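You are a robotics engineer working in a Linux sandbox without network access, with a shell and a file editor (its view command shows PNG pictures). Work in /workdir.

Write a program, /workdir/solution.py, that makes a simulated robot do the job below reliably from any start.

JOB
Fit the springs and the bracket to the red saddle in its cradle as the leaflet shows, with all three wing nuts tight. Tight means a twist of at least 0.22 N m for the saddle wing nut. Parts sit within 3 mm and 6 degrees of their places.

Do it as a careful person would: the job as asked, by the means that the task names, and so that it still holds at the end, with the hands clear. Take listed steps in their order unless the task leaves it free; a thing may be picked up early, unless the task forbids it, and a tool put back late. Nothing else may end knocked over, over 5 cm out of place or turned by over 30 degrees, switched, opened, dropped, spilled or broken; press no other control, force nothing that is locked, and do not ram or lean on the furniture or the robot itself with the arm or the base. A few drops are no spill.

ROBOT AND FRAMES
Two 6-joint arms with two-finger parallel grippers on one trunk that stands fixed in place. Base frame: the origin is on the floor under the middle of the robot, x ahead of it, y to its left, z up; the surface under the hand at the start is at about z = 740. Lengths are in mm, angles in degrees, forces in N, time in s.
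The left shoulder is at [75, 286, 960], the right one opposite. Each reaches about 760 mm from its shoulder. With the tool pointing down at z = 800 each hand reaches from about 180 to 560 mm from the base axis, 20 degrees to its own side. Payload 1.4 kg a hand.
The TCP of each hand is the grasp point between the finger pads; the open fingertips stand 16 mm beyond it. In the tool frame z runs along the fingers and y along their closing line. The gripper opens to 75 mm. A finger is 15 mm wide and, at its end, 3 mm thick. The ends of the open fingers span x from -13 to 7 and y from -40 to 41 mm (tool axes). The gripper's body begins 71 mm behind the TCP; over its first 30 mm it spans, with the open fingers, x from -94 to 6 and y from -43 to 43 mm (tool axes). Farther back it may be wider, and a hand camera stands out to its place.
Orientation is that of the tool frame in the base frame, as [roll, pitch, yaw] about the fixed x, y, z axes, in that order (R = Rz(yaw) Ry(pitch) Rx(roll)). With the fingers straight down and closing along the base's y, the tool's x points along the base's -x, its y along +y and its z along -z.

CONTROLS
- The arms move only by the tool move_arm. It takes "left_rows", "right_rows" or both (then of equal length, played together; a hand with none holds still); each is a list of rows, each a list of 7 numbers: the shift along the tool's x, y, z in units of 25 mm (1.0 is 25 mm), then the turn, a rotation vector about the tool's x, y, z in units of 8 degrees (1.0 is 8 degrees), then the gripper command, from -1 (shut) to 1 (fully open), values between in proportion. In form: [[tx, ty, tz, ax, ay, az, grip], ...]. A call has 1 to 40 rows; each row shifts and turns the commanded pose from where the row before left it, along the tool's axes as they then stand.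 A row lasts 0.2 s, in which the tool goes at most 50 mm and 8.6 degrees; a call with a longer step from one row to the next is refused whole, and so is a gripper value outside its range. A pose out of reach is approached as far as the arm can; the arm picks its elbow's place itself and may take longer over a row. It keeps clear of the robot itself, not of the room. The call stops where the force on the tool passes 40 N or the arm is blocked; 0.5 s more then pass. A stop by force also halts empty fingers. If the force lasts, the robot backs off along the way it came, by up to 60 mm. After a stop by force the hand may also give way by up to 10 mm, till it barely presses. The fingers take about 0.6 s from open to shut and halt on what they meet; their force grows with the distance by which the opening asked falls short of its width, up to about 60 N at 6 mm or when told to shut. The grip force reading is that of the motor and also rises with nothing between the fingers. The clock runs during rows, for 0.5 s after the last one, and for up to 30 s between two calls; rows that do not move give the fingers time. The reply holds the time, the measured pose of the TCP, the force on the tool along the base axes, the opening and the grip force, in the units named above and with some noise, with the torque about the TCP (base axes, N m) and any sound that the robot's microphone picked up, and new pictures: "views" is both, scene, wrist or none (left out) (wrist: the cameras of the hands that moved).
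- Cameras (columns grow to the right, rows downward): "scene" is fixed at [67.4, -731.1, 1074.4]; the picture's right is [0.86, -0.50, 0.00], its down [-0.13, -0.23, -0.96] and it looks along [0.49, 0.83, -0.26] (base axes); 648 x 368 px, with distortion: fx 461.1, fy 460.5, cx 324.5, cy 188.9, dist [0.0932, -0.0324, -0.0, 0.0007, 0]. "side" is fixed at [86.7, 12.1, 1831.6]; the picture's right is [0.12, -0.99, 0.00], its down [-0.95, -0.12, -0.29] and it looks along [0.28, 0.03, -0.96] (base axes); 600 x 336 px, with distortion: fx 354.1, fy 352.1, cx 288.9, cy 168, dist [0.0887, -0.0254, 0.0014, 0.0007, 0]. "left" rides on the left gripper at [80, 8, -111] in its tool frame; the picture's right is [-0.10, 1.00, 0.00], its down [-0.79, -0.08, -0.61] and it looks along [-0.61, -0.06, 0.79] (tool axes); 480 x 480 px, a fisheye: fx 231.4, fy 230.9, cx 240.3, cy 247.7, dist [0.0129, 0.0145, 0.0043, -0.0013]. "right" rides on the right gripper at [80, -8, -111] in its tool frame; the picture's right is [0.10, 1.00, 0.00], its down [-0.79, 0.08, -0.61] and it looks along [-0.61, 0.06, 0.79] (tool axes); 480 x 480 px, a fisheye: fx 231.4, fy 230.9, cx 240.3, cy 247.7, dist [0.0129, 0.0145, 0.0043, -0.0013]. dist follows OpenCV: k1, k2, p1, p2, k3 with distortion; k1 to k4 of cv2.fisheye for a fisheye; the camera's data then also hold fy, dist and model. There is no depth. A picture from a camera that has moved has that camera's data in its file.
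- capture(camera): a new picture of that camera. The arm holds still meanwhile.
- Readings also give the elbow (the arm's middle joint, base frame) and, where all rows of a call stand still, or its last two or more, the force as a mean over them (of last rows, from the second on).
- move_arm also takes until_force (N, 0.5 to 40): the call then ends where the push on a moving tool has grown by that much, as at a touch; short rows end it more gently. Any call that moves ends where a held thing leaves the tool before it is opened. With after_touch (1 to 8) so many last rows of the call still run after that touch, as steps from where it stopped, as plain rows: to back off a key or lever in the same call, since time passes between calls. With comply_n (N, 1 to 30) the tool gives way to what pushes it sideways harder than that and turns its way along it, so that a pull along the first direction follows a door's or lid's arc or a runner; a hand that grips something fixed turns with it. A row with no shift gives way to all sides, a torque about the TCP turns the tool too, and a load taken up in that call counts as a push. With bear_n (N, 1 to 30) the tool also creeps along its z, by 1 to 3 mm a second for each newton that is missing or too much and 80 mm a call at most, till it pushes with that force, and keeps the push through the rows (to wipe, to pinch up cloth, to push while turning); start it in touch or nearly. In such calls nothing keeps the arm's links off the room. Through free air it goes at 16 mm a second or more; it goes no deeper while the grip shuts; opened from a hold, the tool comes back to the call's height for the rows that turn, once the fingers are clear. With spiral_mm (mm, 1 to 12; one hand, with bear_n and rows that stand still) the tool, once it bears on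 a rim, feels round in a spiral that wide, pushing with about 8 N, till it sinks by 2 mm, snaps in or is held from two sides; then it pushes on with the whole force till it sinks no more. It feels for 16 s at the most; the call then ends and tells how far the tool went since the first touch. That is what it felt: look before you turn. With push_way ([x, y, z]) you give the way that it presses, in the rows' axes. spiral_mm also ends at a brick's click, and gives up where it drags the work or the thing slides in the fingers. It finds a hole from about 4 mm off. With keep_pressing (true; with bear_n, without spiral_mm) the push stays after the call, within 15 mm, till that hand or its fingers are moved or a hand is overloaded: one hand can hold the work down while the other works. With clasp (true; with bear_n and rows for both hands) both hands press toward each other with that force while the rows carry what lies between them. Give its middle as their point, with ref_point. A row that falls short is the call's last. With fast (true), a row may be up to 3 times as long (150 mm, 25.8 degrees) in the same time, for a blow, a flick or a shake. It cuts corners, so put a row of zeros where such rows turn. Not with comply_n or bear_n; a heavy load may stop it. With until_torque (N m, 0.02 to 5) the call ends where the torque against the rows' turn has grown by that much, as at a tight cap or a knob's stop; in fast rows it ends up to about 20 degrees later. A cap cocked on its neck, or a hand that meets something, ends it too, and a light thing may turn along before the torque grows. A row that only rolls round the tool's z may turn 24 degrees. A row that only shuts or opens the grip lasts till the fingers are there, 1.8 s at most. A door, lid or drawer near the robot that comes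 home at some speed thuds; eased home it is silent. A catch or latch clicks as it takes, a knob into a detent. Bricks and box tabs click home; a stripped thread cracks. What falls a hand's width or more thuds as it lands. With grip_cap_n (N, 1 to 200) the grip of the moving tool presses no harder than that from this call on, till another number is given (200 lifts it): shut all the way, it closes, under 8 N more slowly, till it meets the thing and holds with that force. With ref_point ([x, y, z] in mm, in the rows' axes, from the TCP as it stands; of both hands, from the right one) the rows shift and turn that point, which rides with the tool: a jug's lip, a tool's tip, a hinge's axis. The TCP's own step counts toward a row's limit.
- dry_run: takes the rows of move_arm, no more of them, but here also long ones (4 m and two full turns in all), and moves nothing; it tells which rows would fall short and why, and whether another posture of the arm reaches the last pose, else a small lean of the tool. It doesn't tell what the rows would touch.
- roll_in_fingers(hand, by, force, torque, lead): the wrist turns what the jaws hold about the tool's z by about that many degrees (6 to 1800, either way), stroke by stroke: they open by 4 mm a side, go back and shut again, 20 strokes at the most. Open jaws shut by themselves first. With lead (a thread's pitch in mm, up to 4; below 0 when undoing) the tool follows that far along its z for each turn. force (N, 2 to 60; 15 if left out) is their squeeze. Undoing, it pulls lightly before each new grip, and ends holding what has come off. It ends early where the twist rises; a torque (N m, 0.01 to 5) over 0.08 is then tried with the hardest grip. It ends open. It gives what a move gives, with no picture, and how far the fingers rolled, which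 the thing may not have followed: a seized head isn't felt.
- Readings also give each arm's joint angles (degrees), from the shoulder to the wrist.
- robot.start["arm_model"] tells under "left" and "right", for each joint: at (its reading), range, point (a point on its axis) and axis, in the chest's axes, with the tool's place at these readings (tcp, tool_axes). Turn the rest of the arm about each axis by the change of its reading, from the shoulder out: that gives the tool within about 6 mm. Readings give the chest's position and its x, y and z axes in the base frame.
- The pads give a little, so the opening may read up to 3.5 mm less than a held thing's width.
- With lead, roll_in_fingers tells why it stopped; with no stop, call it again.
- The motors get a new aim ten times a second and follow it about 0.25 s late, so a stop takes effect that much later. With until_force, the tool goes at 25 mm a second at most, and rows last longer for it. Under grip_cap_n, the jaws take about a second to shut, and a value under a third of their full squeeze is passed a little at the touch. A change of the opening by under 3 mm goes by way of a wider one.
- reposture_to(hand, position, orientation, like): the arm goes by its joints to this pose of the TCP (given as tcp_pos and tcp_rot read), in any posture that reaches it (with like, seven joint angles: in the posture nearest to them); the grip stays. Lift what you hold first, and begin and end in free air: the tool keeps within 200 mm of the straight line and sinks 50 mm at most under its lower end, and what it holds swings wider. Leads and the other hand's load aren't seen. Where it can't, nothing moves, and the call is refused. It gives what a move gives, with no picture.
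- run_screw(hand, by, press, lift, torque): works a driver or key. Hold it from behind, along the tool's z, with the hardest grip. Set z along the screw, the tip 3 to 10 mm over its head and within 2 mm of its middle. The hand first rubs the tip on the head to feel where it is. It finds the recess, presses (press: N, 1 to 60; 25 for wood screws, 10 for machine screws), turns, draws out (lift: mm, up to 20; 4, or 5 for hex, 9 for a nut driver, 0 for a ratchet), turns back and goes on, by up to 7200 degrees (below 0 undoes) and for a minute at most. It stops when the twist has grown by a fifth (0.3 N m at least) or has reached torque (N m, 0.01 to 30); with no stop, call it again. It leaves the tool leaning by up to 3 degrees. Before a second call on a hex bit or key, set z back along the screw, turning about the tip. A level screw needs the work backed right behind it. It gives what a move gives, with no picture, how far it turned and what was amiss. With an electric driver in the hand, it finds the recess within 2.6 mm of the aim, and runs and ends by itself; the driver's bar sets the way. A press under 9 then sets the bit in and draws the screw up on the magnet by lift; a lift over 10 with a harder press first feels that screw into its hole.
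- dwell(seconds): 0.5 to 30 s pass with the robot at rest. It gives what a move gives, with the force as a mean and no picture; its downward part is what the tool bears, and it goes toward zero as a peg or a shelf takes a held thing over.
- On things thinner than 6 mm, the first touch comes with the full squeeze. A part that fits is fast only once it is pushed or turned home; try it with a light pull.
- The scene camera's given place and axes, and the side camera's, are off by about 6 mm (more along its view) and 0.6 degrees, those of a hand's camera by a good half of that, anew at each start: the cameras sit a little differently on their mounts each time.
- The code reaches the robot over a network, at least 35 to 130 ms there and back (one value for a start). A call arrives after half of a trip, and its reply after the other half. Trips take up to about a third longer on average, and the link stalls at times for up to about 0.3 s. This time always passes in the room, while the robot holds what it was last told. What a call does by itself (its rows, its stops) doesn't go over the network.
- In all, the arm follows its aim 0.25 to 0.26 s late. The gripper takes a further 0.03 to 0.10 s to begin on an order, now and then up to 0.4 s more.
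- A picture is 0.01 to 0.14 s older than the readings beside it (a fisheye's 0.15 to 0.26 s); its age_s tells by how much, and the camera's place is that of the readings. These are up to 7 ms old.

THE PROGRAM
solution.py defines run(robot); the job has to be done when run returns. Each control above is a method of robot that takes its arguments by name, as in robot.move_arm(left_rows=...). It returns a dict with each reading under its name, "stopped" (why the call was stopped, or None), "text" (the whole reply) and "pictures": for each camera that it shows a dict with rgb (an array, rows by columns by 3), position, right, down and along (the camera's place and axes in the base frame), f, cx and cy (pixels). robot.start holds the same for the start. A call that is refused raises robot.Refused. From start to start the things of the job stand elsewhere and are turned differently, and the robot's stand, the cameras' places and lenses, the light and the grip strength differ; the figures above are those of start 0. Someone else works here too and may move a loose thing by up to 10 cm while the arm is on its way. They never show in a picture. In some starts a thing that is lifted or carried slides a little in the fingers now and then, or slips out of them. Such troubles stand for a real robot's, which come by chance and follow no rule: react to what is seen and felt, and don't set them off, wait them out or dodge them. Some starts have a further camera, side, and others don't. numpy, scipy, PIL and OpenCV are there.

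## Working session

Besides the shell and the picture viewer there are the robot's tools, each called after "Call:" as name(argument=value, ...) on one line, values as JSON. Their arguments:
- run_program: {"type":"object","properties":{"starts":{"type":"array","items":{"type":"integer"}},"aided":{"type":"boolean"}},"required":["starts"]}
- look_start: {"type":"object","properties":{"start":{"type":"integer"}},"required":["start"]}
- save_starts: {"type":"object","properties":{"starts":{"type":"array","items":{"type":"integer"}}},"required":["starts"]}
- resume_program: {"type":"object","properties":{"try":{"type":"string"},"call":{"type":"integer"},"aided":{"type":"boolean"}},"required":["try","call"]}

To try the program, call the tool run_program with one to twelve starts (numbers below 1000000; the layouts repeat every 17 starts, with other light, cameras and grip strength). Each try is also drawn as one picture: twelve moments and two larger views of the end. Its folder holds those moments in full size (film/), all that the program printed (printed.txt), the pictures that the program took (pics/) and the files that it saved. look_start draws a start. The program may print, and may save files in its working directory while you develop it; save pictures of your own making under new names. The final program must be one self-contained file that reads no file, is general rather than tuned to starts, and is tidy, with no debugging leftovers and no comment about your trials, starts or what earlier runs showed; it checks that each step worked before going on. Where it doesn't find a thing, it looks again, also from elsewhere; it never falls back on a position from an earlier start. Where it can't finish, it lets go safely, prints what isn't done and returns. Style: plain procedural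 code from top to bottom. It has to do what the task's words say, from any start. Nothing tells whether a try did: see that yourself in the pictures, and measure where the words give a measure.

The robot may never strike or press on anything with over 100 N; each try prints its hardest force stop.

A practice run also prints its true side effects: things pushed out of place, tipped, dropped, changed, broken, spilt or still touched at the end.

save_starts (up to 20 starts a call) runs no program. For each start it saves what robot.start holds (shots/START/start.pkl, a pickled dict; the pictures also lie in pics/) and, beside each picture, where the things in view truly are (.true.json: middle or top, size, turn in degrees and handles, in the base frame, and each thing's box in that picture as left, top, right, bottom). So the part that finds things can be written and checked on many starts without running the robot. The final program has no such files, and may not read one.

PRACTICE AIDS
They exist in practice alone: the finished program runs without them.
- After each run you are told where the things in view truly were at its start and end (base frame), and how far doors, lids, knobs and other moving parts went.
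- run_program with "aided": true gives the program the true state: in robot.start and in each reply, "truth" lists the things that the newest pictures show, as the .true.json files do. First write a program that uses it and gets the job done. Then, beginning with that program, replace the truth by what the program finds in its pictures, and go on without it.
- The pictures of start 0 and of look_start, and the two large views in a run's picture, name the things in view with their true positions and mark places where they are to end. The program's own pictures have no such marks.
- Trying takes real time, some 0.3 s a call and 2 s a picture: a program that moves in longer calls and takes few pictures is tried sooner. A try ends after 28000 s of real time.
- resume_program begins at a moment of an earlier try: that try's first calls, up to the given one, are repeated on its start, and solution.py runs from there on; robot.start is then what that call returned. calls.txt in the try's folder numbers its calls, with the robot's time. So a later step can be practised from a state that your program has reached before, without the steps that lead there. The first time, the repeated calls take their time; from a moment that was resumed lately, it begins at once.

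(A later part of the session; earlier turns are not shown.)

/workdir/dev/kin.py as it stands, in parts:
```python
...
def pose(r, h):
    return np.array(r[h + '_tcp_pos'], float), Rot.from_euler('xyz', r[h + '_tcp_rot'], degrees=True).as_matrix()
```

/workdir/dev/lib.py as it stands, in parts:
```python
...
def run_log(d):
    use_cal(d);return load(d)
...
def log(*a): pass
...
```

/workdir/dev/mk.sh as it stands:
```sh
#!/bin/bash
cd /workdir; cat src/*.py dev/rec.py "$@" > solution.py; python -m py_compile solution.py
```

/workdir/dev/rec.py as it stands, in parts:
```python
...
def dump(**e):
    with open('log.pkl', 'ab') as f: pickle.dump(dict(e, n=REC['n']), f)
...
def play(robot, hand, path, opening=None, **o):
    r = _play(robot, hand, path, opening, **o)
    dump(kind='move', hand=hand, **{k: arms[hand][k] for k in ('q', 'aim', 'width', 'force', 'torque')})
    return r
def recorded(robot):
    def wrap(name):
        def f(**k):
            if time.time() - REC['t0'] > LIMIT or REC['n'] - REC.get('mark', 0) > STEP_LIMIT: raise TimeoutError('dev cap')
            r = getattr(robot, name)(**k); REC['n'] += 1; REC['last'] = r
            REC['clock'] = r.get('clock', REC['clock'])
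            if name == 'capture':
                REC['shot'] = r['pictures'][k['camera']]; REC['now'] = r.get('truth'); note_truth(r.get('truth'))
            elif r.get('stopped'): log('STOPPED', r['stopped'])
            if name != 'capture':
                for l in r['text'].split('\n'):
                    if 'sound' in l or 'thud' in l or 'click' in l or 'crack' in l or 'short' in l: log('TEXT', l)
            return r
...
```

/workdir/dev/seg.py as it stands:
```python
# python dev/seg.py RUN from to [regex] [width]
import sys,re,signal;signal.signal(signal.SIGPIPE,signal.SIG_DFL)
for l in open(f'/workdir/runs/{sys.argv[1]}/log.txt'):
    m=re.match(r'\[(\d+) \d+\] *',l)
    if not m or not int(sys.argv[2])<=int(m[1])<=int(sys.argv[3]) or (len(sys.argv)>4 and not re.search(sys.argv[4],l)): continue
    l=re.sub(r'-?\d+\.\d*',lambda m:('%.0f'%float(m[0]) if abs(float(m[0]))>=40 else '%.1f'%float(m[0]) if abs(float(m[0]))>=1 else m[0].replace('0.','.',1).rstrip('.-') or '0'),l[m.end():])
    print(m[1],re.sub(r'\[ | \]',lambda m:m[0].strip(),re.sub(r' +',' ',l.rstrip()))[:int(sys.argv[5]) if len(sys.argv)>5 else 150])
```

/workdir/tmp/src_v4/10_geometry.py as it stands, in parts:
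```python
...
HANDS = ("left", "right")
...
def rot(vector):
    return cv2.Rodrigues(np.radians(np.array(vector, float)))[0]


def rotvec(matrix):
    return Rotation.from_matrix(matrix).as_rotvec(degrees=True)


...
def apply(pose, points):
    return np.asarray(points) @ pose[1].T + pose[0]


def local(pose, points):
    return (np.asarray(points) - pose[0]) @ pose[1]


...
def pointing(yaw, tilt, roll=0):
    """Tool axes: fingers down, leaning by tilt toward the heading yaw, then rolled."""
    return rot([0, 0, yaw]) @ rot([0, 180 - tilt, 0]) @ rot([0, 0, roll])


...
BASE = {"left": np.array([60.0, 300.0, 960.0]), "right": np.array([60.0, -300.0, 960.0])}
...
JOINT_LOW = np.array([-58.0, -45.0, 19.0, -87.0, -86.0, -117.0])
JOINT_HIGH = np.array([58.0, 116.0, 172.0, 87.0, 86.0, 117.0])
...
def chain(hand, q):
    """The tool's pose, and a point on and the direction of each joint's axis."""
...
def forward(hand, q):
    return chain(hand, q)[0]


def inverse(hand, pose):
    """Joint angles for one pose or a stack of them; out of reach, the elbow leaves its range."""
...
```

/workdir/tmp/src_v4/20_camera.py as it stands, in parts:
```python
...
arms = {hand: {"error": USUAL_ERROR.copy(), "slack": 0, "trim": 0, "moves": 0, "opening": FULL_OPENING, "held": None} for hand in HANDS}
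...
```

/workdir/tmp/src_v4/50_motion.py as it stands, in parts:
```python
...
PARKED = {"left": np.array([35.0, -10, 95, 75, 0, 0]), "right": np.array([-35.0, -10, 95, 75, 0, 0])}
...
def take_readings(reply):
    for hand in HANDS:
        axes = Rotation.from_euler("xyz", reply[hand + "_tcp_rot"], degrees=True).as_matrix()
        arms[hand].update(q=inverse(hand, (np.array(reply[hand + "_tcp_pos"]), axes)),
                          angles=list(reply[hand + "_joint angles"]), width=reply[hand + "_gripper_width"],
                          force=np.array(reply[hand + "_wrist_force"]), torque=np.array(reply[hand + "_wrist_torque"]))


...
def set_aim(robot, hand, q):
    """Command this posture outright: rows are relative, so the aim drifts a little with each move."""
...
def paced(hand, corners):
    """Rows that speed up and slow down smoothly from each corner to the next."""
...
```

```bash
cd /workdir; python dev/seg.py 015_start241 245 362 . 150; python dev/seg.py 015_start248 320 335 . 150;  python dev/seg.py 015_start248 360 480 . 150
```

```text
250 saddle [.63 -1.5 0] -.20 sup .54
250 saddle [.28 .06 -.14] -.38 sup .66
250 saddle [.05 -.59 -.08] -.22 sup .49
250 seat spring match .59 .47 TRUE [-4, 1, 1] z766 t0/0
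250 FITTED spring 0 1.6 TRUE [-4, 1, 1] z766 t0/0
250 PLAN spring 1 [289 -241 752] tilt 88 right grip 6.9 lean -30.0 w 28 False 6.3
250 LOOK [289 -241 752]
260 found spring [289 -240 752] tilt 87 sup .35 area 630
260 found spacer [413 -262 762] tilt .00 sup .60 area 533
260 PLAN spring 1 [289 -240 752] tilt 87 right grip 5.1 lean -35.0 w 28 False 6.0
261 TEXT right hand out of reach, approached as far as the arm can: row 20 (row 20: the arm would meet the robot's body; short by 2.0 mm and 4.0 degrees)
262 LOOK [289 -240 752]
263 TEXT right hand out of reach, approached as far as the arm can: row 1 (row 1: the arm would meet the robot's body; short by 5.0 mm and 1.0 degrees)
265 TEXT right hand out of reach, approached as far as the arm can: row 1 (row 1: the arm would meet the robot's body; short by 5.0 mm and 1.0 degrees)
267 TEXT right hand out of reach, approached as far as the arm can: row 1 (row 1: the arm would meet the robot's body; short by 5.0 mm and 1.0 degrees)
269 TEXT right hand out of reach, approached as far as the arm can: row 1 (row 1: the arm would meet the robot's body; short by 7.0 mm and 1.0 degrees)
270 SEARCH spring
271 TEXT right hand out of reach, approached as far as the arm can: row 1 (row 1: the arm would meet the robot's body; short by 5.0 mm and 1.0 degrees)
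273 TEXT right hand out of reach, approached as far as the arm can: row 1 (row 1: the arm would meet the robot's body; short by 5.0 mm and 1.0 degrees)
275 TEXT right hand out of reach, approached as far as the arm can: row 1 (row 1: the arm would meet the robot's body; short by 5.0 mm and 1.0 degrees)
277 TEXT right hand out of reach, approached as far as the arm can: row 1 (row 1: the arm would meet the robot's body; short by 4.0 mm and 1.0 degrees)
279 TEXT right hand out of reach, approached as far as the arm can: row 1 (row 1: the arm would meet the robot's body; short by 4.0 mm and 1.0 degrees)
281 TEXT right hand out of reach, approached as far as the arm can: row 1 (row 1: the arm would meet the robot's body; short by 5.0 mm and 1.0 degrees)
283 TEXT right hand out of reach, approached as far as the arm can: row 1 (row 1: the arm would meet the robot's body; short by 5.0 mm and 1.0 degrees)
285 TEXT right hand out of reach, approached as far as the arm can: row 1 (row 1: the arm would meet the robot's body; short by 5.0 mm and 1.0 degrees)
287 TEXT right hand out of reach, approached as far as the arm can: row 1 (row 1: the arm would meet the robot's body; short by 5.0 mm and 1.0 degrees)
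289 TEXT right hand out of reach, approached as far as the arm can: row 1 (row 1: the arm would meet the robot's body; short by 4.0 mm and 1.0 degrees)
291 TEXT right hand out of reach, approached as far as the arm can: row 1 (row 1: the arm would meet the robot's body; short by 4.0 mm and 1.0 degrees)
293 TEXT right hand out of reach, approached as far as the arm can: row 1 (row 1: the arm would meet the robot's body; short by 5.0 mm and 1.0 degrees)
297 TEXT right hand out of reach, approached as far as the arm can: row 1 (row 1: the arm would meet the robot's body; short by 5.0 mm and 1.0 degrees)
299 TEXT right hand out of reach, approached as far as the arm can: row 1 (row 1: the arm would meet the robot's body; short by 5.0 mm and 1.0 degrees)
303 TEXT right hand out of reach, approached as far as the arm can: row 1 (row 1: the arm would meet the robot's body; short by 5.0 mm and 1.0 degrees)
305 TEXT right hand out of reach, approached as far as the arm can: row 1 (row 1: the arm would meet the robot's body; short by 5.0 mm and 1.0 degrees)
309 TEXT right hand out of reach, approached as far as the arm can: row 1 (row 1: the arm would meet the robot's body; short by 5.0 mm and 1.0 degrees)
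311 TEXT right hand out of reach, approached as far as the arm can: row 1 (row 1: the arm would meet the robot's body; short by 5.0 mm and 1.0 degrees)
315 TEXT right hand out of reach, approached as far as the arm can: row 1 (row 1: the arm would meet the robot's body; short by 5.0 mm and 1.0 degrees)
317 TEXT right hand out of reach, approached as far as the arm can: row 1 (row 1: the arm would meet the robot's body; short by 4.0 mm and 1.0 degrees)
321 TEXT right hand out of reach, approached as far as the arm can: row 1 (row 1: the arm would meet the robot's body; short by 5.0 mm and 1.0 degrees)
323 TEXT right hand out of reach, approached as far as the arm can: row 1 (row 1: the arm would meet the robot's body; short by 4.0 mm and 1.0 degrees)
327 TEXT right hand out of reach, approached as far as the arm can: row 1 (row 1: the arm would meet the robot's body; short by 5.0 mm and 1.0 degrees)
329 TEXT right hand out of reach, approached as far as the arm can: row 1 (row 1: the arm would meet the robot's body; short by 5.0 mm and 1.0 degrees)
333 TEXT right hand out of reach, approached as far as the arm can: row 1 (row 1: the arm would meet the robot's body; short by 5.0 mm and 1.0 degrees)
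335 TEXT right hand out of reach, approached as far as the arm can: row 1 (row 1: the arm would meet the robot's body; short by 5.0 mm and 1.0 degrees)
339 TEXT right hand out of reach, approached as far as the arm can: row 1 (row 1: the arm would meet the robot's body; short by 5.0 mm and 1.0 degrees)
341 TEXT right hand out of reach, approached as far as the arm can: row 1 (row 1: the arm would meet the robot's body; short by 5.0 mm and 1.0 degrees)
345 TEXT right hand out of reach, approached as far as the arm can: row 1 (row 1: the arm would meet the robot's body; short by 5.0 mm and 1.0 degrees)
347 TEXT right hand out of reach, approached as far as the arm can: row 1 (row 1: the arm would meet the robot's body; short by 5.0 mm and 1.0 degrees)
351 found nut [380 1.0 747] tilt 88 sup .61 area 345
351 found spring [289 -238 754] tilt 81 sup .64 area 529
351 found washer [427 -169 754] tilt 16.5 sup .83 area 277
351 found washer [353 -75 750] tilt .00 sup .57 area 225
351 found nut [327 -131 760] tilt .00 sup .59 area 111
351 PLAN spring 1 [289 -238 754] tilt 81 right grip 9.8 lean -22.5 w 28 False 9.0
351 LOOK [289 -238 754]
353 TEXT right hand out of reach, approached as far as the arm can: row 1 (row 1: the arm would meet the robot's body; short by 5.0 mm and 1.0 degrees)
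355 TEXT right hand out of reach, approached as far as the arm can: row 1 (row 1: the arm would meet the robot's body; short by 5.0 mm and 1.0 degrees)
357 TEXT right hand out of reach, approached as far as the arm can: row 1 (row 1: the arm would meet the robot's body; short by 5.0 mm and 1.0 degrees)
359 TEXT right hand out of reach, approached as far as the arm can: row 1 (row 1: the arm would meet the robot's body; short by 7.0 mm and 1.0 degrees)
360 SEARCH spring
361 TEXT right hand out of reach, approached as far as the arm can: row 1 (row 1: the arm would meet the robot's body; short by 5.0 mm and 1.0 degrees)
321 saddle [-.95 .15 0] .19 sup .50
321 saddle [.09 -.21 .15] .12 sup .56
321 saddle [-.78 .36 -.27] .05 sup .50
321 seat spacer match .71 .49 TRUE [-1, 0, 1] z766 t0/0
321 FITTED spacer 2 2.0 TRUE [-1, 0, 1] z766 t0/0
321 PLAN cup 0 [209 258 745] tilt .00 left grip 9.1 lean 5.0 w 31.0 True 14.8
323 TEXT left hand out of reach, approached as far as the arm can: row 18 (row 18: the arm would meet the robot's body; short by 9.0 mm and 3.0 degrees)
324 LOOK [209 258 745]
327 TEXT left hand out of reach, approached as far as the arm can: row 12 (row 12: the arm would meet the robot's body; short by 3.0 mm and 3.0 degrees)
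331 TEXT left hand out of reach, approached as far as the arm can: row 19 (row 19: the arm would meet the robot's body; short by 3.0 mm and 3.0 degrees)
332 found cup [209 259 745] tilt .00 sup .49 area 523
332 PLAN cup 0 [455 -67 754] tilt .00 left grip 8.9 lean 5.0 w 31.0 True 14.6
364 saddle [1.7 .03 0] .25 sup .55
364 saddle [-.09 -.04 -.68] .12 sup .67
364 saddle [-.03 -.72 -.27] .55 sup .57
364 seat cup [-.39 .12 -.25] tilt .68 sup .65 TRUE [0, 0, 1] z799 t0/0
364 FITTED cup 0 1.5 TRUE [0, 0, 1] z799 t0/0
364 PLAN cup 1 [209 259 745] tilt .00 left grip 8.7 lean 5.0 w 31.0 True 14.3
365 TEXT left hand out of reach, approached as far as the arm can: row 11 (row 11: the arm would meet the robot's body; short by 17.0 mm and 4.0 degrees)
366 LOOK [209 259 745]
369 TEXT left hand out of reach, approached as far as the arm can: row 8 (row 8: the arm would meet the robot's body; short by 4.0 mm and 4.0 degrees)
373 found cup [208 258 745] tilt .00 sup .54 area 436
373 PLAN cup 1 [208 258 745] tilt .00 left grip 9.0 lean -5.0 w 31.0 True 13.8
374 TEXT left hand out of reach, approached as far as the arm can: row 28 (row 28: the arm would meet the robot's body; short by 5.0 mm and 5.0 degrees)
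375 LOOK [208 258 745]
376 TEXT left hand out of reach, approached as far as the arm can: row 3 (row 3: the arm would meet the robot's body; short by 4.0 mm and 5.0 degrees)
382 TEXT left hand out of reach, approached as far as the arm can: row 10 (row 10: the arm would meet the robot's body; short by 8.0 mm and 8.0 degrees)
382 found cup [209 258 745] tilt .00 sup .41 area 483
382 PLAN cup 1 [209 258 745] tilt .00 left grip 9.6 lean -15.0 w 31.0 True 13.2
383 TEXT left hand out of reach, approached as far as the arm can: row 13 (row 13: the arm would meet the robot's body; short by 3.0 mm and 5.0 degrees)
384 LOOK [209 258 745]
385 TEXT left hand out of reach, approached as far as the arm can: row 1 (row 1: the arm would meet the robot's body; short by 7.0 mm and .0 degrees)
387 TEXT left hand out of reach, approached as far as the arm can: row 4 (row 4: the arm would meet the robot's body; short by 3.0 mm and 4.0 degrees)
389 TEXT left hand out of reach, approached as far as the arm can: row 1 (row 1: the arm would meet the robot's body; short by 6.0 mm and .0 degrees)
391 TEXT left hand out of reach, approached as far as the arm can: row 4 (row 4: the arm would meet the robot's body; short by 2.0 mm and 3.0 degrees)
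392 SEARCH cup
393 TEXT left hand out of reach, approached as far as the arm can: row 1 (row 1: the arm would meet the robot's body; short by 6.0 mm and .0 degrees)
395 TEXT left hand out of reach, approached as far as the arm can: row 1 (row 1: the arm would meet the robot's body; short by 6.0 mm and .0 degrees)
399 TEXT left hand out of reach, approached as far as the arm can: row 1 (row 1: the arm would meet the robot's body; short by 6.0 mm and .0 degrees)
401 TEXT left hand out of reach, approached as far as the arm can: row 1 (row 1: the arm would meet the robot's body; short by 6.0 mm and .0 degrees)
405 TEXT left hand out of reach, approached as far as the arm can: row 1 (row 1: the arm would meet the robot's body; short by 7.0 mm and .0 degrees)
407 TEXT left hand out of reach, approached as far as the arm can: row 1 (row 1: the arm would meet the robot's body; short by 6.0 mm and .0 degrees)
411 TEXT left hand out of reach, approached as far as the arm can: row 1 (row 1: the arm would meet the robot's body; short by 7.0 mm and .0 degrees)
413 TEXT left hand out of reach, approached as far as the arm can: row 1 (row 1: the arm would meet the robot's body; short by 7.0 mm and .0 degrees)
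417 TEXT left hand out of reach, approached as far as the arm can: row 1 (row 1: the arm would meet the robot's body; short by 7.0 mm and .0 degrees)
419 TEXT left hand out of reach, approached as far as the arm can: row 1 (row 1: the arm would meet the robot's body; short by 7.0 mm and .0 degrees)
423 TEXT left hand out of reach, approached as far as the arm can: row 1 (row 1: the arm would meet the robot's body; short by 7.0 mm and .0 degrees)
425 TEXT left hand out of reach, approached as far as the arm can: row 1 (row 1: the arm would meet the robot's body; short by 7.0 mm and .0 degrees)
429 TEXT left hand out of reach, approached as far as the arm can: row 1 (row 1: the arm would meet the robot's body; short by 6.0 mm and .0 degrees)
431 TEXT left hand out of reach, approached as far as the arm can: row 1 (row 1: the arm would meet the robot's body; short by 7.0 mm and .0 degrees)
435 TEXT left hand out of reach, approached as far as the arm can: row 1 (row 1: the arm would meet the robot's body; short by 6.0 mm and .0 degrees)
437 TEXT left hand out of reach, approached as far as the arm can: row 1 (row 1: the arm would meet the robot's body; short by 7.0 mm and .0 degrees)
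441 TEXT left hand out of reach, approached as far as the arm can: row 1 (row 1: the arm would meet the robot's body; short by 7.0 mm and .0 degrees)
443 TEXT left hand out of reach, approached as far as the arm can: row 1 (row 1: the arm would meet the robot's body; short by 7.0 mm and .0 degrees)
448 TEXT left hand out of reach, approached as far as the arm can: row 1 (row 1: the arm would meet the robot's body; short by 7.0 mm and .0 degrees)
450 TEXT left hand out of reach, approached as far as the arm can: row 1 (row 1: the arm would meet the robot's body; short by 7.0 mm and .0 degrees)
452 TEXT left hand out of reach, approached as far as the arm can: row 1 (row 1: the arm would meet the robot's body; short by 6.0 mm and .0 degrees)
454 TEXT left hand out of reach, approached as far as the arm can: row 1 (row 1: the arm would meet the robot's body; short by 7.0 mm and .0 degrees)
456 TEXT left hand out of reach, approached as far as the arm can: row 1 (row 1: the arm would meet the robot's body; short by 7.0 mm and .0 degrees)
458 TEXT left hand out of reach, approached as far as the arm can: row 1 (row 1: the arm would meet the robot's body; short by 7.0 mm and .0 degrees)
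460 TEXT left hand out of reach, approached as far as the arm can: row 1 (row 1: the arm would meet the robot's body; short by 7.0 mm and .0 degrees)
462 TEXT left hand out of reach, approached as far as the arm can: row 1 (row 1: the arm would meet the robot's body; short by 7.0 mm and .0 degrees)
464 TEXT left hand out of reach, approached as far as the arm can: row 1 (row 1: the arm would meet the robot's body; short by 7.0 mm and .0 degrees)
465 found cup [209 255 745] tilt .00 sup .48 area 114
465 found nut [179 -234 752] tilt .00 sup .22 area 57
465 found nut [178 -133 752] tilt .00 sup .22 area 69
465 PLAN cup 1 [209 255 745] tilt .00 left grip 8.1 lean 15.0 w 31.0 True 12.9
466 TEXT left hand out of reach, approached as far as the arm can: row 6 (row 6: the arm would meet the robot's body; short by 2.0 mm and 3.0 degrees)
467 LOOK [209 255 745]
468 STOPPED stopped in row 3 (left hand): the arm was blocked (arm near the robot's body); the commanded pose is now the measured one
470 TEXT left hand out of reach, approached as far as the arm can: row 7 (row 7: the arm would meet the robot's body; short by 1.0 mm and 3.0 degrees)
471 TEXT left hand out of reach, approached as far as the arm can: row 1 (row 1: the arm would meet the robot's body; short by 4.0 mm and .0 degrees)
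473 TEXT left hand out of reach, approached as far as the arm can: row 4 (row 4: the arm would meet the robot's body; short by 3.0 mm and 3.0 degrees)
474 SEARCH cup
475 TEXT left hand out of reach, approached as far as the arm can: row 1 (row 1: the arm would meet the robot's body; short by 6.0 mm and .0 degrees)
477 TEXT left hand out of reach, approached as far as the arm can: row 1 (row 1: the arm would meet the robot's body; short by 6.0 mm and .0 degrees)
```

```bash
cd /workdir; export OMP_NUM_THREADS=1 OPENBLAS_NUM_THREADS=1; grep -c "robot's body" runs/01[2345]_*/log.txt | grep -v ":0"; grep -h "TEXT\|STOPPED" runs/01[45]_*/log.txt | sed 's/.*(row[s]* [0-9, to-]*: //; s/; short.*//; s/.*hand): //' | sort | uniq -c | sort -rn | head; cat > tmp/u.py <<'E'
import sys,re;sys.path.insert(0,'dev')
from lib import *
for d in ('015_start241','015_start248'):
    L=run_log(d);ns=[int(m[1]) for m in re.finditer(r"\[(\d+) \d+\] .*robot's body",open(f'runs/{d}/log.txt').read())];last=None
    for n in ns:
        e=[e for e in L if e['kind']=='move' and e['n']>=n][0]
        if last is not None and np.abs(e['q']-last).max()<4: continue
        last=e['q'];T=forward(e['hand'],e['q'])
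        print(n,e['hand'][0],e['q'].round(),'tcp',T[0].round(),'cam',apply(T,[80,0,-111]).round(),'wrist',chain(e['hand'],e['q'])[1][3].round())
E
python tmp/u.py
```

```text
runs/012_start105/log.txt:2
runs/012_start112/log.txt:30
runs/013_start218/log.txt:6
runs/013_start219/log.txt:6
runs/013_start220/log.txt:18
runs/014_start229/log.txt:3
runs/015_start241/log.txt:104
runs/015_start248/log.txt:79
    184 the arm would meet the robot's body
     69 the torque grew by the amount asked; the commanded pose is now the measured one
     16 the held thing left the tool; the commanded pose is now the measured one
      2 the arm was blocked (arm near the robot's body); the commanded pose is now the measured one
      1 the force on the tool passed its limit at 40 N (the readings are from after the stop); the commanded pose is now the measured one
      1 [235 566] TEXT heard: thud
261 r [-10. -35. 160.  24. -47. -15.] tcp [ 241. -214.  893.] cam [ 129. -292.  906.] wrist [ 161. -317. 1083.]
323 l [-19. -14. 152.  34.   4.  39.] tcp [217. 262. 828.] cam [165. 342. 927.] wrist [ 214.  246. 1073.]
327 l [ -1. -32. 150.  49.  33.  34.] tcp [201. 227. 895.] cam [122. 326. 946.] wrist [ 184.  298. 1124.]
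331 l [ 17.  -0. 146.  44.  52.  71.] tcp [243. 247. 851.] cam [180. 368. 864.] wrist [ 257.  361. 1055.]
365 l [ -4.  -7. 157.  23.  -4. -74.] tcp [234. 258. 797.] cam [195. 176. 900.] wrist [ 221.  290. 1040.]
369 l [  2. -16. 154.  39. -15. -64.] tcp [213. 310. 828.] cam [176. 210. 914.] wrist [ 216.  305. 1074.]
374 l [-15. -14. 136.  60.  -5. -15.] tcp [199. 265. 899.] cam [ 121.  256. 1011.] wrist [ 248.  248. 1138.]
382 l [ -1. -14. 152.  42. -17. -62.] tcp [209. 308. 831.] cam [169. 209. 916.] wrist [ 225.  297. 1076.]
383 l [-14.  -2. 147.  40. -12. -26.] tcp [201. 282. 822.] cam [126. 240. 929.] wrist [ 256.  253. 1058.]
466 l [-14.  -3. 149.  39. -12. -47.] tcp [197. 269. 814.] cam [133. 202. 915.] wrist [ 246.  253. 1054.]
470 l [ -8.  -5. 149.  41.  -0. -27.] tcp [184. 262. 824.] cam [119. 235. 941.] wrist [ 247.  273. 1059.]
556 l [  0. -16. 154.  39. -15. -65.] tcp [212. 304. 828.] cam [174. 206. 915.] wrist [ 217.  301. 1074.]
561 l [ -6.  -4. 150.  37.  11.  42.] tcp [206. 280. 813.] cam [159. 361. 914.] wrist [ 248.  279. 1055.]
565 l [ -9.  -6. 148.  41.   7.  32.] tcp [196. 281. 826.] cam [143. 346. 935.] wrist [ 247.  272. 1065.]
568 l [ 17.  -2. 147.  42.  51.  69.] tcp [244. 248. 852.] cam [179. 368. 867.] wrist [ 253.  360. 1059.]
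```

View /workdir/runs/015_start248/film.png

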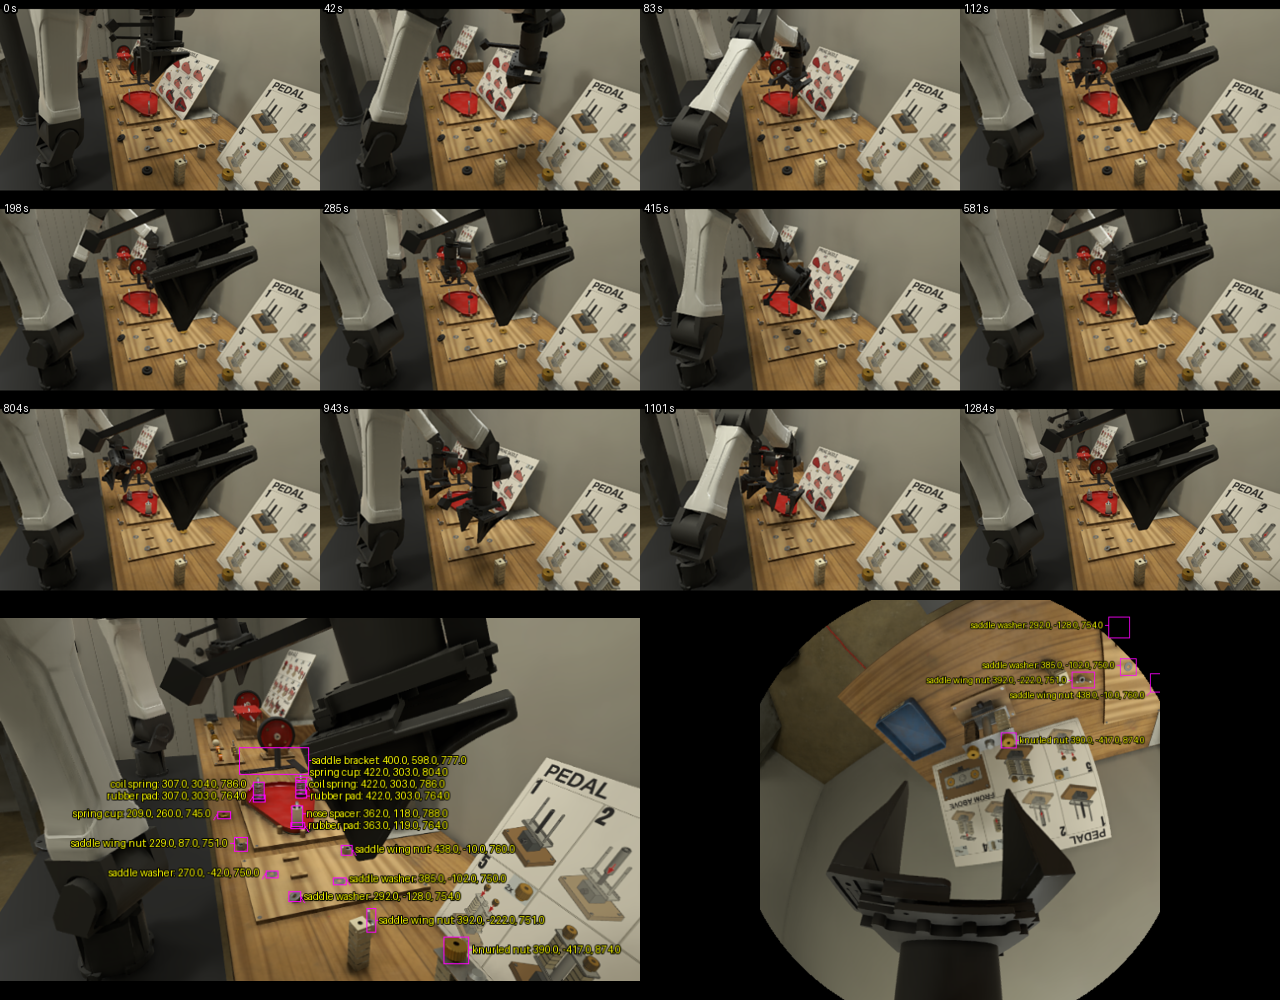

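```bash
cd /workdir; cat > dev/e7.py <<'E'
LIMIT, STEP_LIMIT = 260, 10**6
def main(robot):
    take_readings(robot.start);rng=np.random.default_rng()
    for hand in HANDS: set_aim(robot,hand,arms[hand]['q'])
    hand=HANDS[int(rng.integers(2))];other=HANDS[hand=='left'];S=np.array([0.,25,100,50,0,0])
    play(robot,other,paced(other,[arms[other]['aim'],PARKED[other]]));play(robot,hand,paced(hand,[arms[hand]['aim'],S]));set_aim(robot,hand,S)
    while True:
        p=np.array([rng.uniform(150,280),BASE[hand][1]+rng.uniform(-260,260)*rng.uniform(.4,1),750+250*rng.uniform()**1.5])
        ax=rot(np.r_[rng.normal(size=2)*25,0])@pointing(rng.uniform(-150,150),0)
        q=inverse(hand,(p,ax))
        if not np.minimum(q-JOINT_LOW,JOINT_HIGH-q).min()>1: continue
        Q=[S+(q-S)*t for t in np.r_[.1,.2,.3,.4,np.linspace(.5,1,36)]];pose=forward(hand,S);rows=[]
        for g in Q:
            f=forward(hand,g);rows.append([float(v) for v in (*local(pose,f[0])/25,*rotvec(pose[1].T@f[1])/8,1)]);pose=f
        try: r=robot.dry_run(**{hand+'_rows':rows})
        except robot.Refused as e: log('refused',e);continue
        dump(kind='dry',hand=hand,Q=np.array(Q),text=r['text'])
E
sed -i "s/if name != 'capture':/if name not in ('capture', 'dry_run'):/" dev/rec.py; dev/mk.sh dev/e7.py
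```

```text
(no output)
```

Call:
run_program(starts=[248,241,239], aided=true)

```text
start 248: the program ran to its end; ended at 80 s after 1206 calls; force stops 0; side effects: none; picture: runs/016_start248/film.png
truly, at the start (base frame, mm): rubber pad middle [364.0, -16.0, 755.0], turned -17.0 degrees; saddle washer middle [270.0, -42.0, 750.0], turned -82.0 degrees; rubber pad middle [269.0, -220.0, 746.0], turned -2.0 degrees; saddle washer middle [385.0, -102.0, 750.0], turned -105.0 degrees; rubber pad middle [215.0, -34.0, 753.0], turned 170.0 degrees; saddle washer middle [292.0, -128.0, 754.0], turned -103.0 degrees; coil spring middle [543.0, -197.0, 760.0], turned 118.0 degrees; spring cup middle [209.0, 260.0, 745.0], turned 115.0 degrees; coil spring middle [628.0, -16.0, 760.0], turned -154.0 degrees; spring cup middle [455.0, -67.0, 754.0], turned 21.0 degrees; nose spacer middle [458.0, -207.0, 762.0], turned 45.0 degrees; saddle bracket middle [400.0, 598.0, 777.0], turned -175.0 degrees; saddle wing nut middle [229.0, 87.0, 751.0], turned -59.0 degrees; saddle wing nut middle [392.0, -222.0, 751.0], turned -103.0 degrees; saddle wing nut middle [438.0, -10.0, 760.0], turned -146.0 degrees; red saddle middle [365.0, 239.0, 789.0], turned -90.0 degrees
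truly, at the end (base frame, mm): rubber pad middle [364.0, -16.0, 755.0], turned -17.0 degrees; saddle washer middle [270.0, -42.0, 750.0], turned -82.0 degrees; rubber pad middle [269.0, -220.0, 746.0], turned -2.0 degrees; saddle washer middle [385.0, -102.0, 750.0], turned -105.0 degrees; rubber pad middle [215.0, -34.0, 753.0], turned 170.0 degrees; saddle washer middle [292.0, -128.0, 754.0], turned -103.0 degrees; coil spring middle [543.0, -197.0, 760.0], turned 118.0 degrees; spring cup middle [209.0, 260.0, 745.0], turned 115.0 degrees; coil spring middle [628.0, -16.0, 760.0], turned -154.0 degrees; spring cup middle [455.0, -67.0, 754.0], turned 21.0 degrees; nose spacer middle [458.0, -207.0, 762.0], turned 45.0 degrees; saddle bracket middle [400.0, 598.0, 777.0], turned -175.0 degrees; saddle wing nut middle [229.0, 87.0, 751.0], turned -59.0 degrees; saddle wing nut middle [392.0, -222.0, 751.0], turned -103.0 degrees; saddle wing nut middle [438.0, -10.0, 760.0], turned -146.0 degrees; pedal block middle [345.0, -285.0, 776.0], turned -80.0 degrees

start 241: the program ran to its end; ended at 135 s after 995 calls; force stops 0; side effects: none; picture: runs/016_start241/film.png
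truly, at the start (base frame, mm): rubber pad middle [442.0, -5.0, 746.0], turned -18.0 degrees; saddle washer middle [425.0, -60.0, 756.0], turned -119.0 degrees; rubber pad middle [486.0, -103.0, 755.0], turned 134.0 degrees; saddle washer middle [351.0, -77.0, 750.0], turned -78.0 degrees; rubber pad middle [645.0, -144.0, 753.0], turned -70.0 degrees; saddle washer middle [427.0, -169.0, 754.0], turned -104.0 degrees; coil spring middle [572.0, -210.0, 769.0], turned 46.0 degrees; spring cup middle [501.0, -290.0, 745.0], turned 69.0 degrees; coil spring middle [288.0, -241.0, 754.0], turned 134.0 degrees; spring cup middle [687.0, -57.0, 745.0], turned -60.0 degrees; nose spacer middle [413.0, -262.0, 762.0], turned 94.0 degrees; saddle bracket middle [464.0, 495.0, 777.0], turned -5.0 degrees; saddle wing nut middle [554.0, -100.0, 760.0], turned -146.0 degrees; saddle wing nut middle [325.0, -133.0, 760.0], turned -28.0 degrees; saddle wing nut middle [378.0, 1.0, 749.0], turned 8.0 degrees; red saddle middle [465.0, 189.0, 789.0], turned -90.0 degrees
truly, at the end (base frame, mm): rubber pad middle [442.0, -5.0, 746.0], turned -18.0 degrees; saddle washer middle [425.0, -60.0, 756.0], turned -119.0 degrees; rubber pad middle [486.0, -103.0, 755.0], turned 134.0 degrees; saddle washer middle [351.0, -77.0, 750.0], turned -78.0 degrees; rubber pad middle [645.0, -144.0, 753.0], turned -70.0 degrees; saddle washer middle [427.0, -169.0, 754.0], turned -104.0 degrees; coil spring middle [572.0, -210.0, 769.0], turned 46.0 degrees; spring cup middle [501.0, -290.0, 745.0], turned 69.0 degrees; coil spring middle [288.0, -241.0, 754.0], turned 134.0 degrees; spring cup middle [687.0, -57.0, 745.0], turned -60.0 degrees; nose spacer middle [413.0, -262.0, 762.0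], turned 94.0 degrees; saddle bracket middle [464.0, 495.0, 777.0], turned -5.0 degrees; saddle wing nut middle [554.0, -100.0, 760.0], turned -146.0 degrees; saddle wing nut middle [325.0, -133.0, 760.0], turned -28.0 degrees; saddle wing nut middle [378.0, 1.0, 749.0], turned 8.0 degrees; pedal block middle [445.0, -335.0, 776.0], turned -80.0 degrees

start 239: the program ran to its end; ended at 72 s after 1254 calls; force stops 0; side effects: none; picture: runs/016_start239/film.png
truly, at the start (base frame, mm): rubber pad middle [357.0, -148.0, 751.0], turned 176.0 degrees; saddle washer middle [420.0, -111.0, 750.0], turned -80.0 degrees; rubber pad middle [365.0, -13.0, 746.0], turned -18.0 degrees; saddle washer middle [524.0, -209.0, 750.0], turned -62.0 degrees; rubber pad middle [381.0, 94.0, 746.0], turned 12.0 degrees; saddle washer middle [570.0, -147.0, 750.0], turned -110.0 degrees; coil spring middle [751.0, -185.0, 760.0], turned 8.0 degrees; spring cup middle [565.0, -336.0, 745.0], turned 69.0 degrees; coil spring middle [517.0, -115.0, 769.0], turned -151.0 degrees; spring cup middle [508.0, -313.0, 745.0], turned -119.0 degrees; nose spacer middle [503.0, -64.0, 759.0], turned 175.0 degrees; saddle bracket middle [444.0, 466.0, 777.0], turned -95.0 degrees; saddle wing nut middle [360.0, -98.0, 755.0], turned -163.0 degrees; saddle wing nut middle [758.0, -137.0, 751.0], turned -175.0 degrees; saddle wing nut middle [521.0, -257.0, 760.0], turned -153.0 degrees; pedal block middle [495.0, -385.0, 776.0], turned -80.0 degrees
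truly, at the end (base frame, mm): rubber pad middle [357.0, -148.0, 751.0], turned 176.0 degrees; saddle washer middle [420.0, -111.0, 750.0], turned -80.0 degrees; rubber pad middle [365.0, -13.0, 746.0], turned -18.0 degrees; saddle washer middle [524.0, -209.0, 750.0], turned -62.0 degrees; rubber pad middle [381.0, 94.0, 746.0], turned 12.0 degrees; saddle washer middle [570.0, -147.0, 750.0], turned -110.0 degrees; coil spring middle [751.0, -185.0, 760.0], turned 8.0 degrees; spring cup middle [565.0, -336.0, 745.0], turned 69.0 degrees; coil spring middle [517.0, -115.0, 769.0], turned -151.0 degrees; spring cup middle [508.0, -313.0, 745.0], turned -119.0 degrees; nose spacer middle [503.0, -64.0, 759.0], turned 175.0 degrees; saddle bracket middle [444.0, 466.0, 777.0], turned -95.0 degrees; saddle wing nut middle [360.0, -98.0, 755.0], turned -163.0 degrees; saddle wing nut middle [758.0, -137.0, 751.0], turned -175.0 degrees; saddle wing nut middle [521.0, -257.0, 760.0], turned -153.0 degrees; pedal block middle [495.0, -385.0, 776.0], turned -80.0 degrees
```

```bash
cd /workdir; ls; ls runs | tail -20; cat dev/e7.py; wc -l src/*; cat dev/mk.sh
```

```text
__pycache__
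dev
pics
runs
shots
solution.py
src
start0
tmp
014_start229
014_start230
014_start232
014_start233
014_start236
015_start238
015_start239
015_start240
015_start241
015_start242
015_start244
015_start246
015_start247
015_start248
015_start250
015_start253
015_start254
016_start239
016_start241
016_start248
LIMIT, STEP_LIMIT = 260, 10**6
def main(robot):
    take_readings(robot.start);rng=np.random.default_rng()
    for hand in HANDS: set_aim(robot,hand,arms[hand]['q'])
    hand=HANDS[int(rng.integers(2))];other=HANDS[hand=='left'];S=np.array([0.,25,100,50,0,0])
    play(robot,other,paced(other,[arms[other]['aim'],PARKED[other]]));play(robot,hand,paced(hand,[arms[hand]['aim'],S]));set_aim(robot,hand,S)
    while True:
        p=np.array([rng.uniform(150,280),BASE[hand][1]+rng.uniform(-260,260)*rng.uniform(.4,1),750+250*rng.uniform()**1.5])
        ax=rot(np.r_[rng.normal(size=2)*25,0])@pointing(rng.uniform(-150,150),0)
        q=inverse(hand,(p,ax))
        if not np.minimum(q-JOINT_LOW,JOINT_HIGH-q).min()>1: continue
        Q=[S+(q-S)*t for t in np.r_[.1,.2,.3,.4,np.linspace(.5,1,36)]];pose=forward(hand,S);rows=[]
        for g in Q:
            f=forward(hand,g);rows.append([float(v) for v in (*local(pose,f[0])/25,*rotvec(pose[1].T@f[1])/8,1)]);pose=f
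        try: r=robot.dry_run(**{hand+'_rows':rows})
        except robot.Refused as e: log('refused',e);continue
        dump(kind='dry',hand=hand,Q=np.array(Q),text=r['text'])
   129 src/10_geometry.py
   333 src/20_camera.py
    92 src/30_bench.py
   150 src/40_parts.py
   258 src/45_finding.py
   254 src/50_motion.py
   277 src/60_plan.py
   184 src/70_survey.py
   153 src/80_handle.py
   295 src/85_fit.py
    70 src/90_job.py
  2195 total
#!/bin/bash
cd /workdir; cat src/*.py dev/rec.py "$@" > solution.py; python -m py_compile solution.py
```

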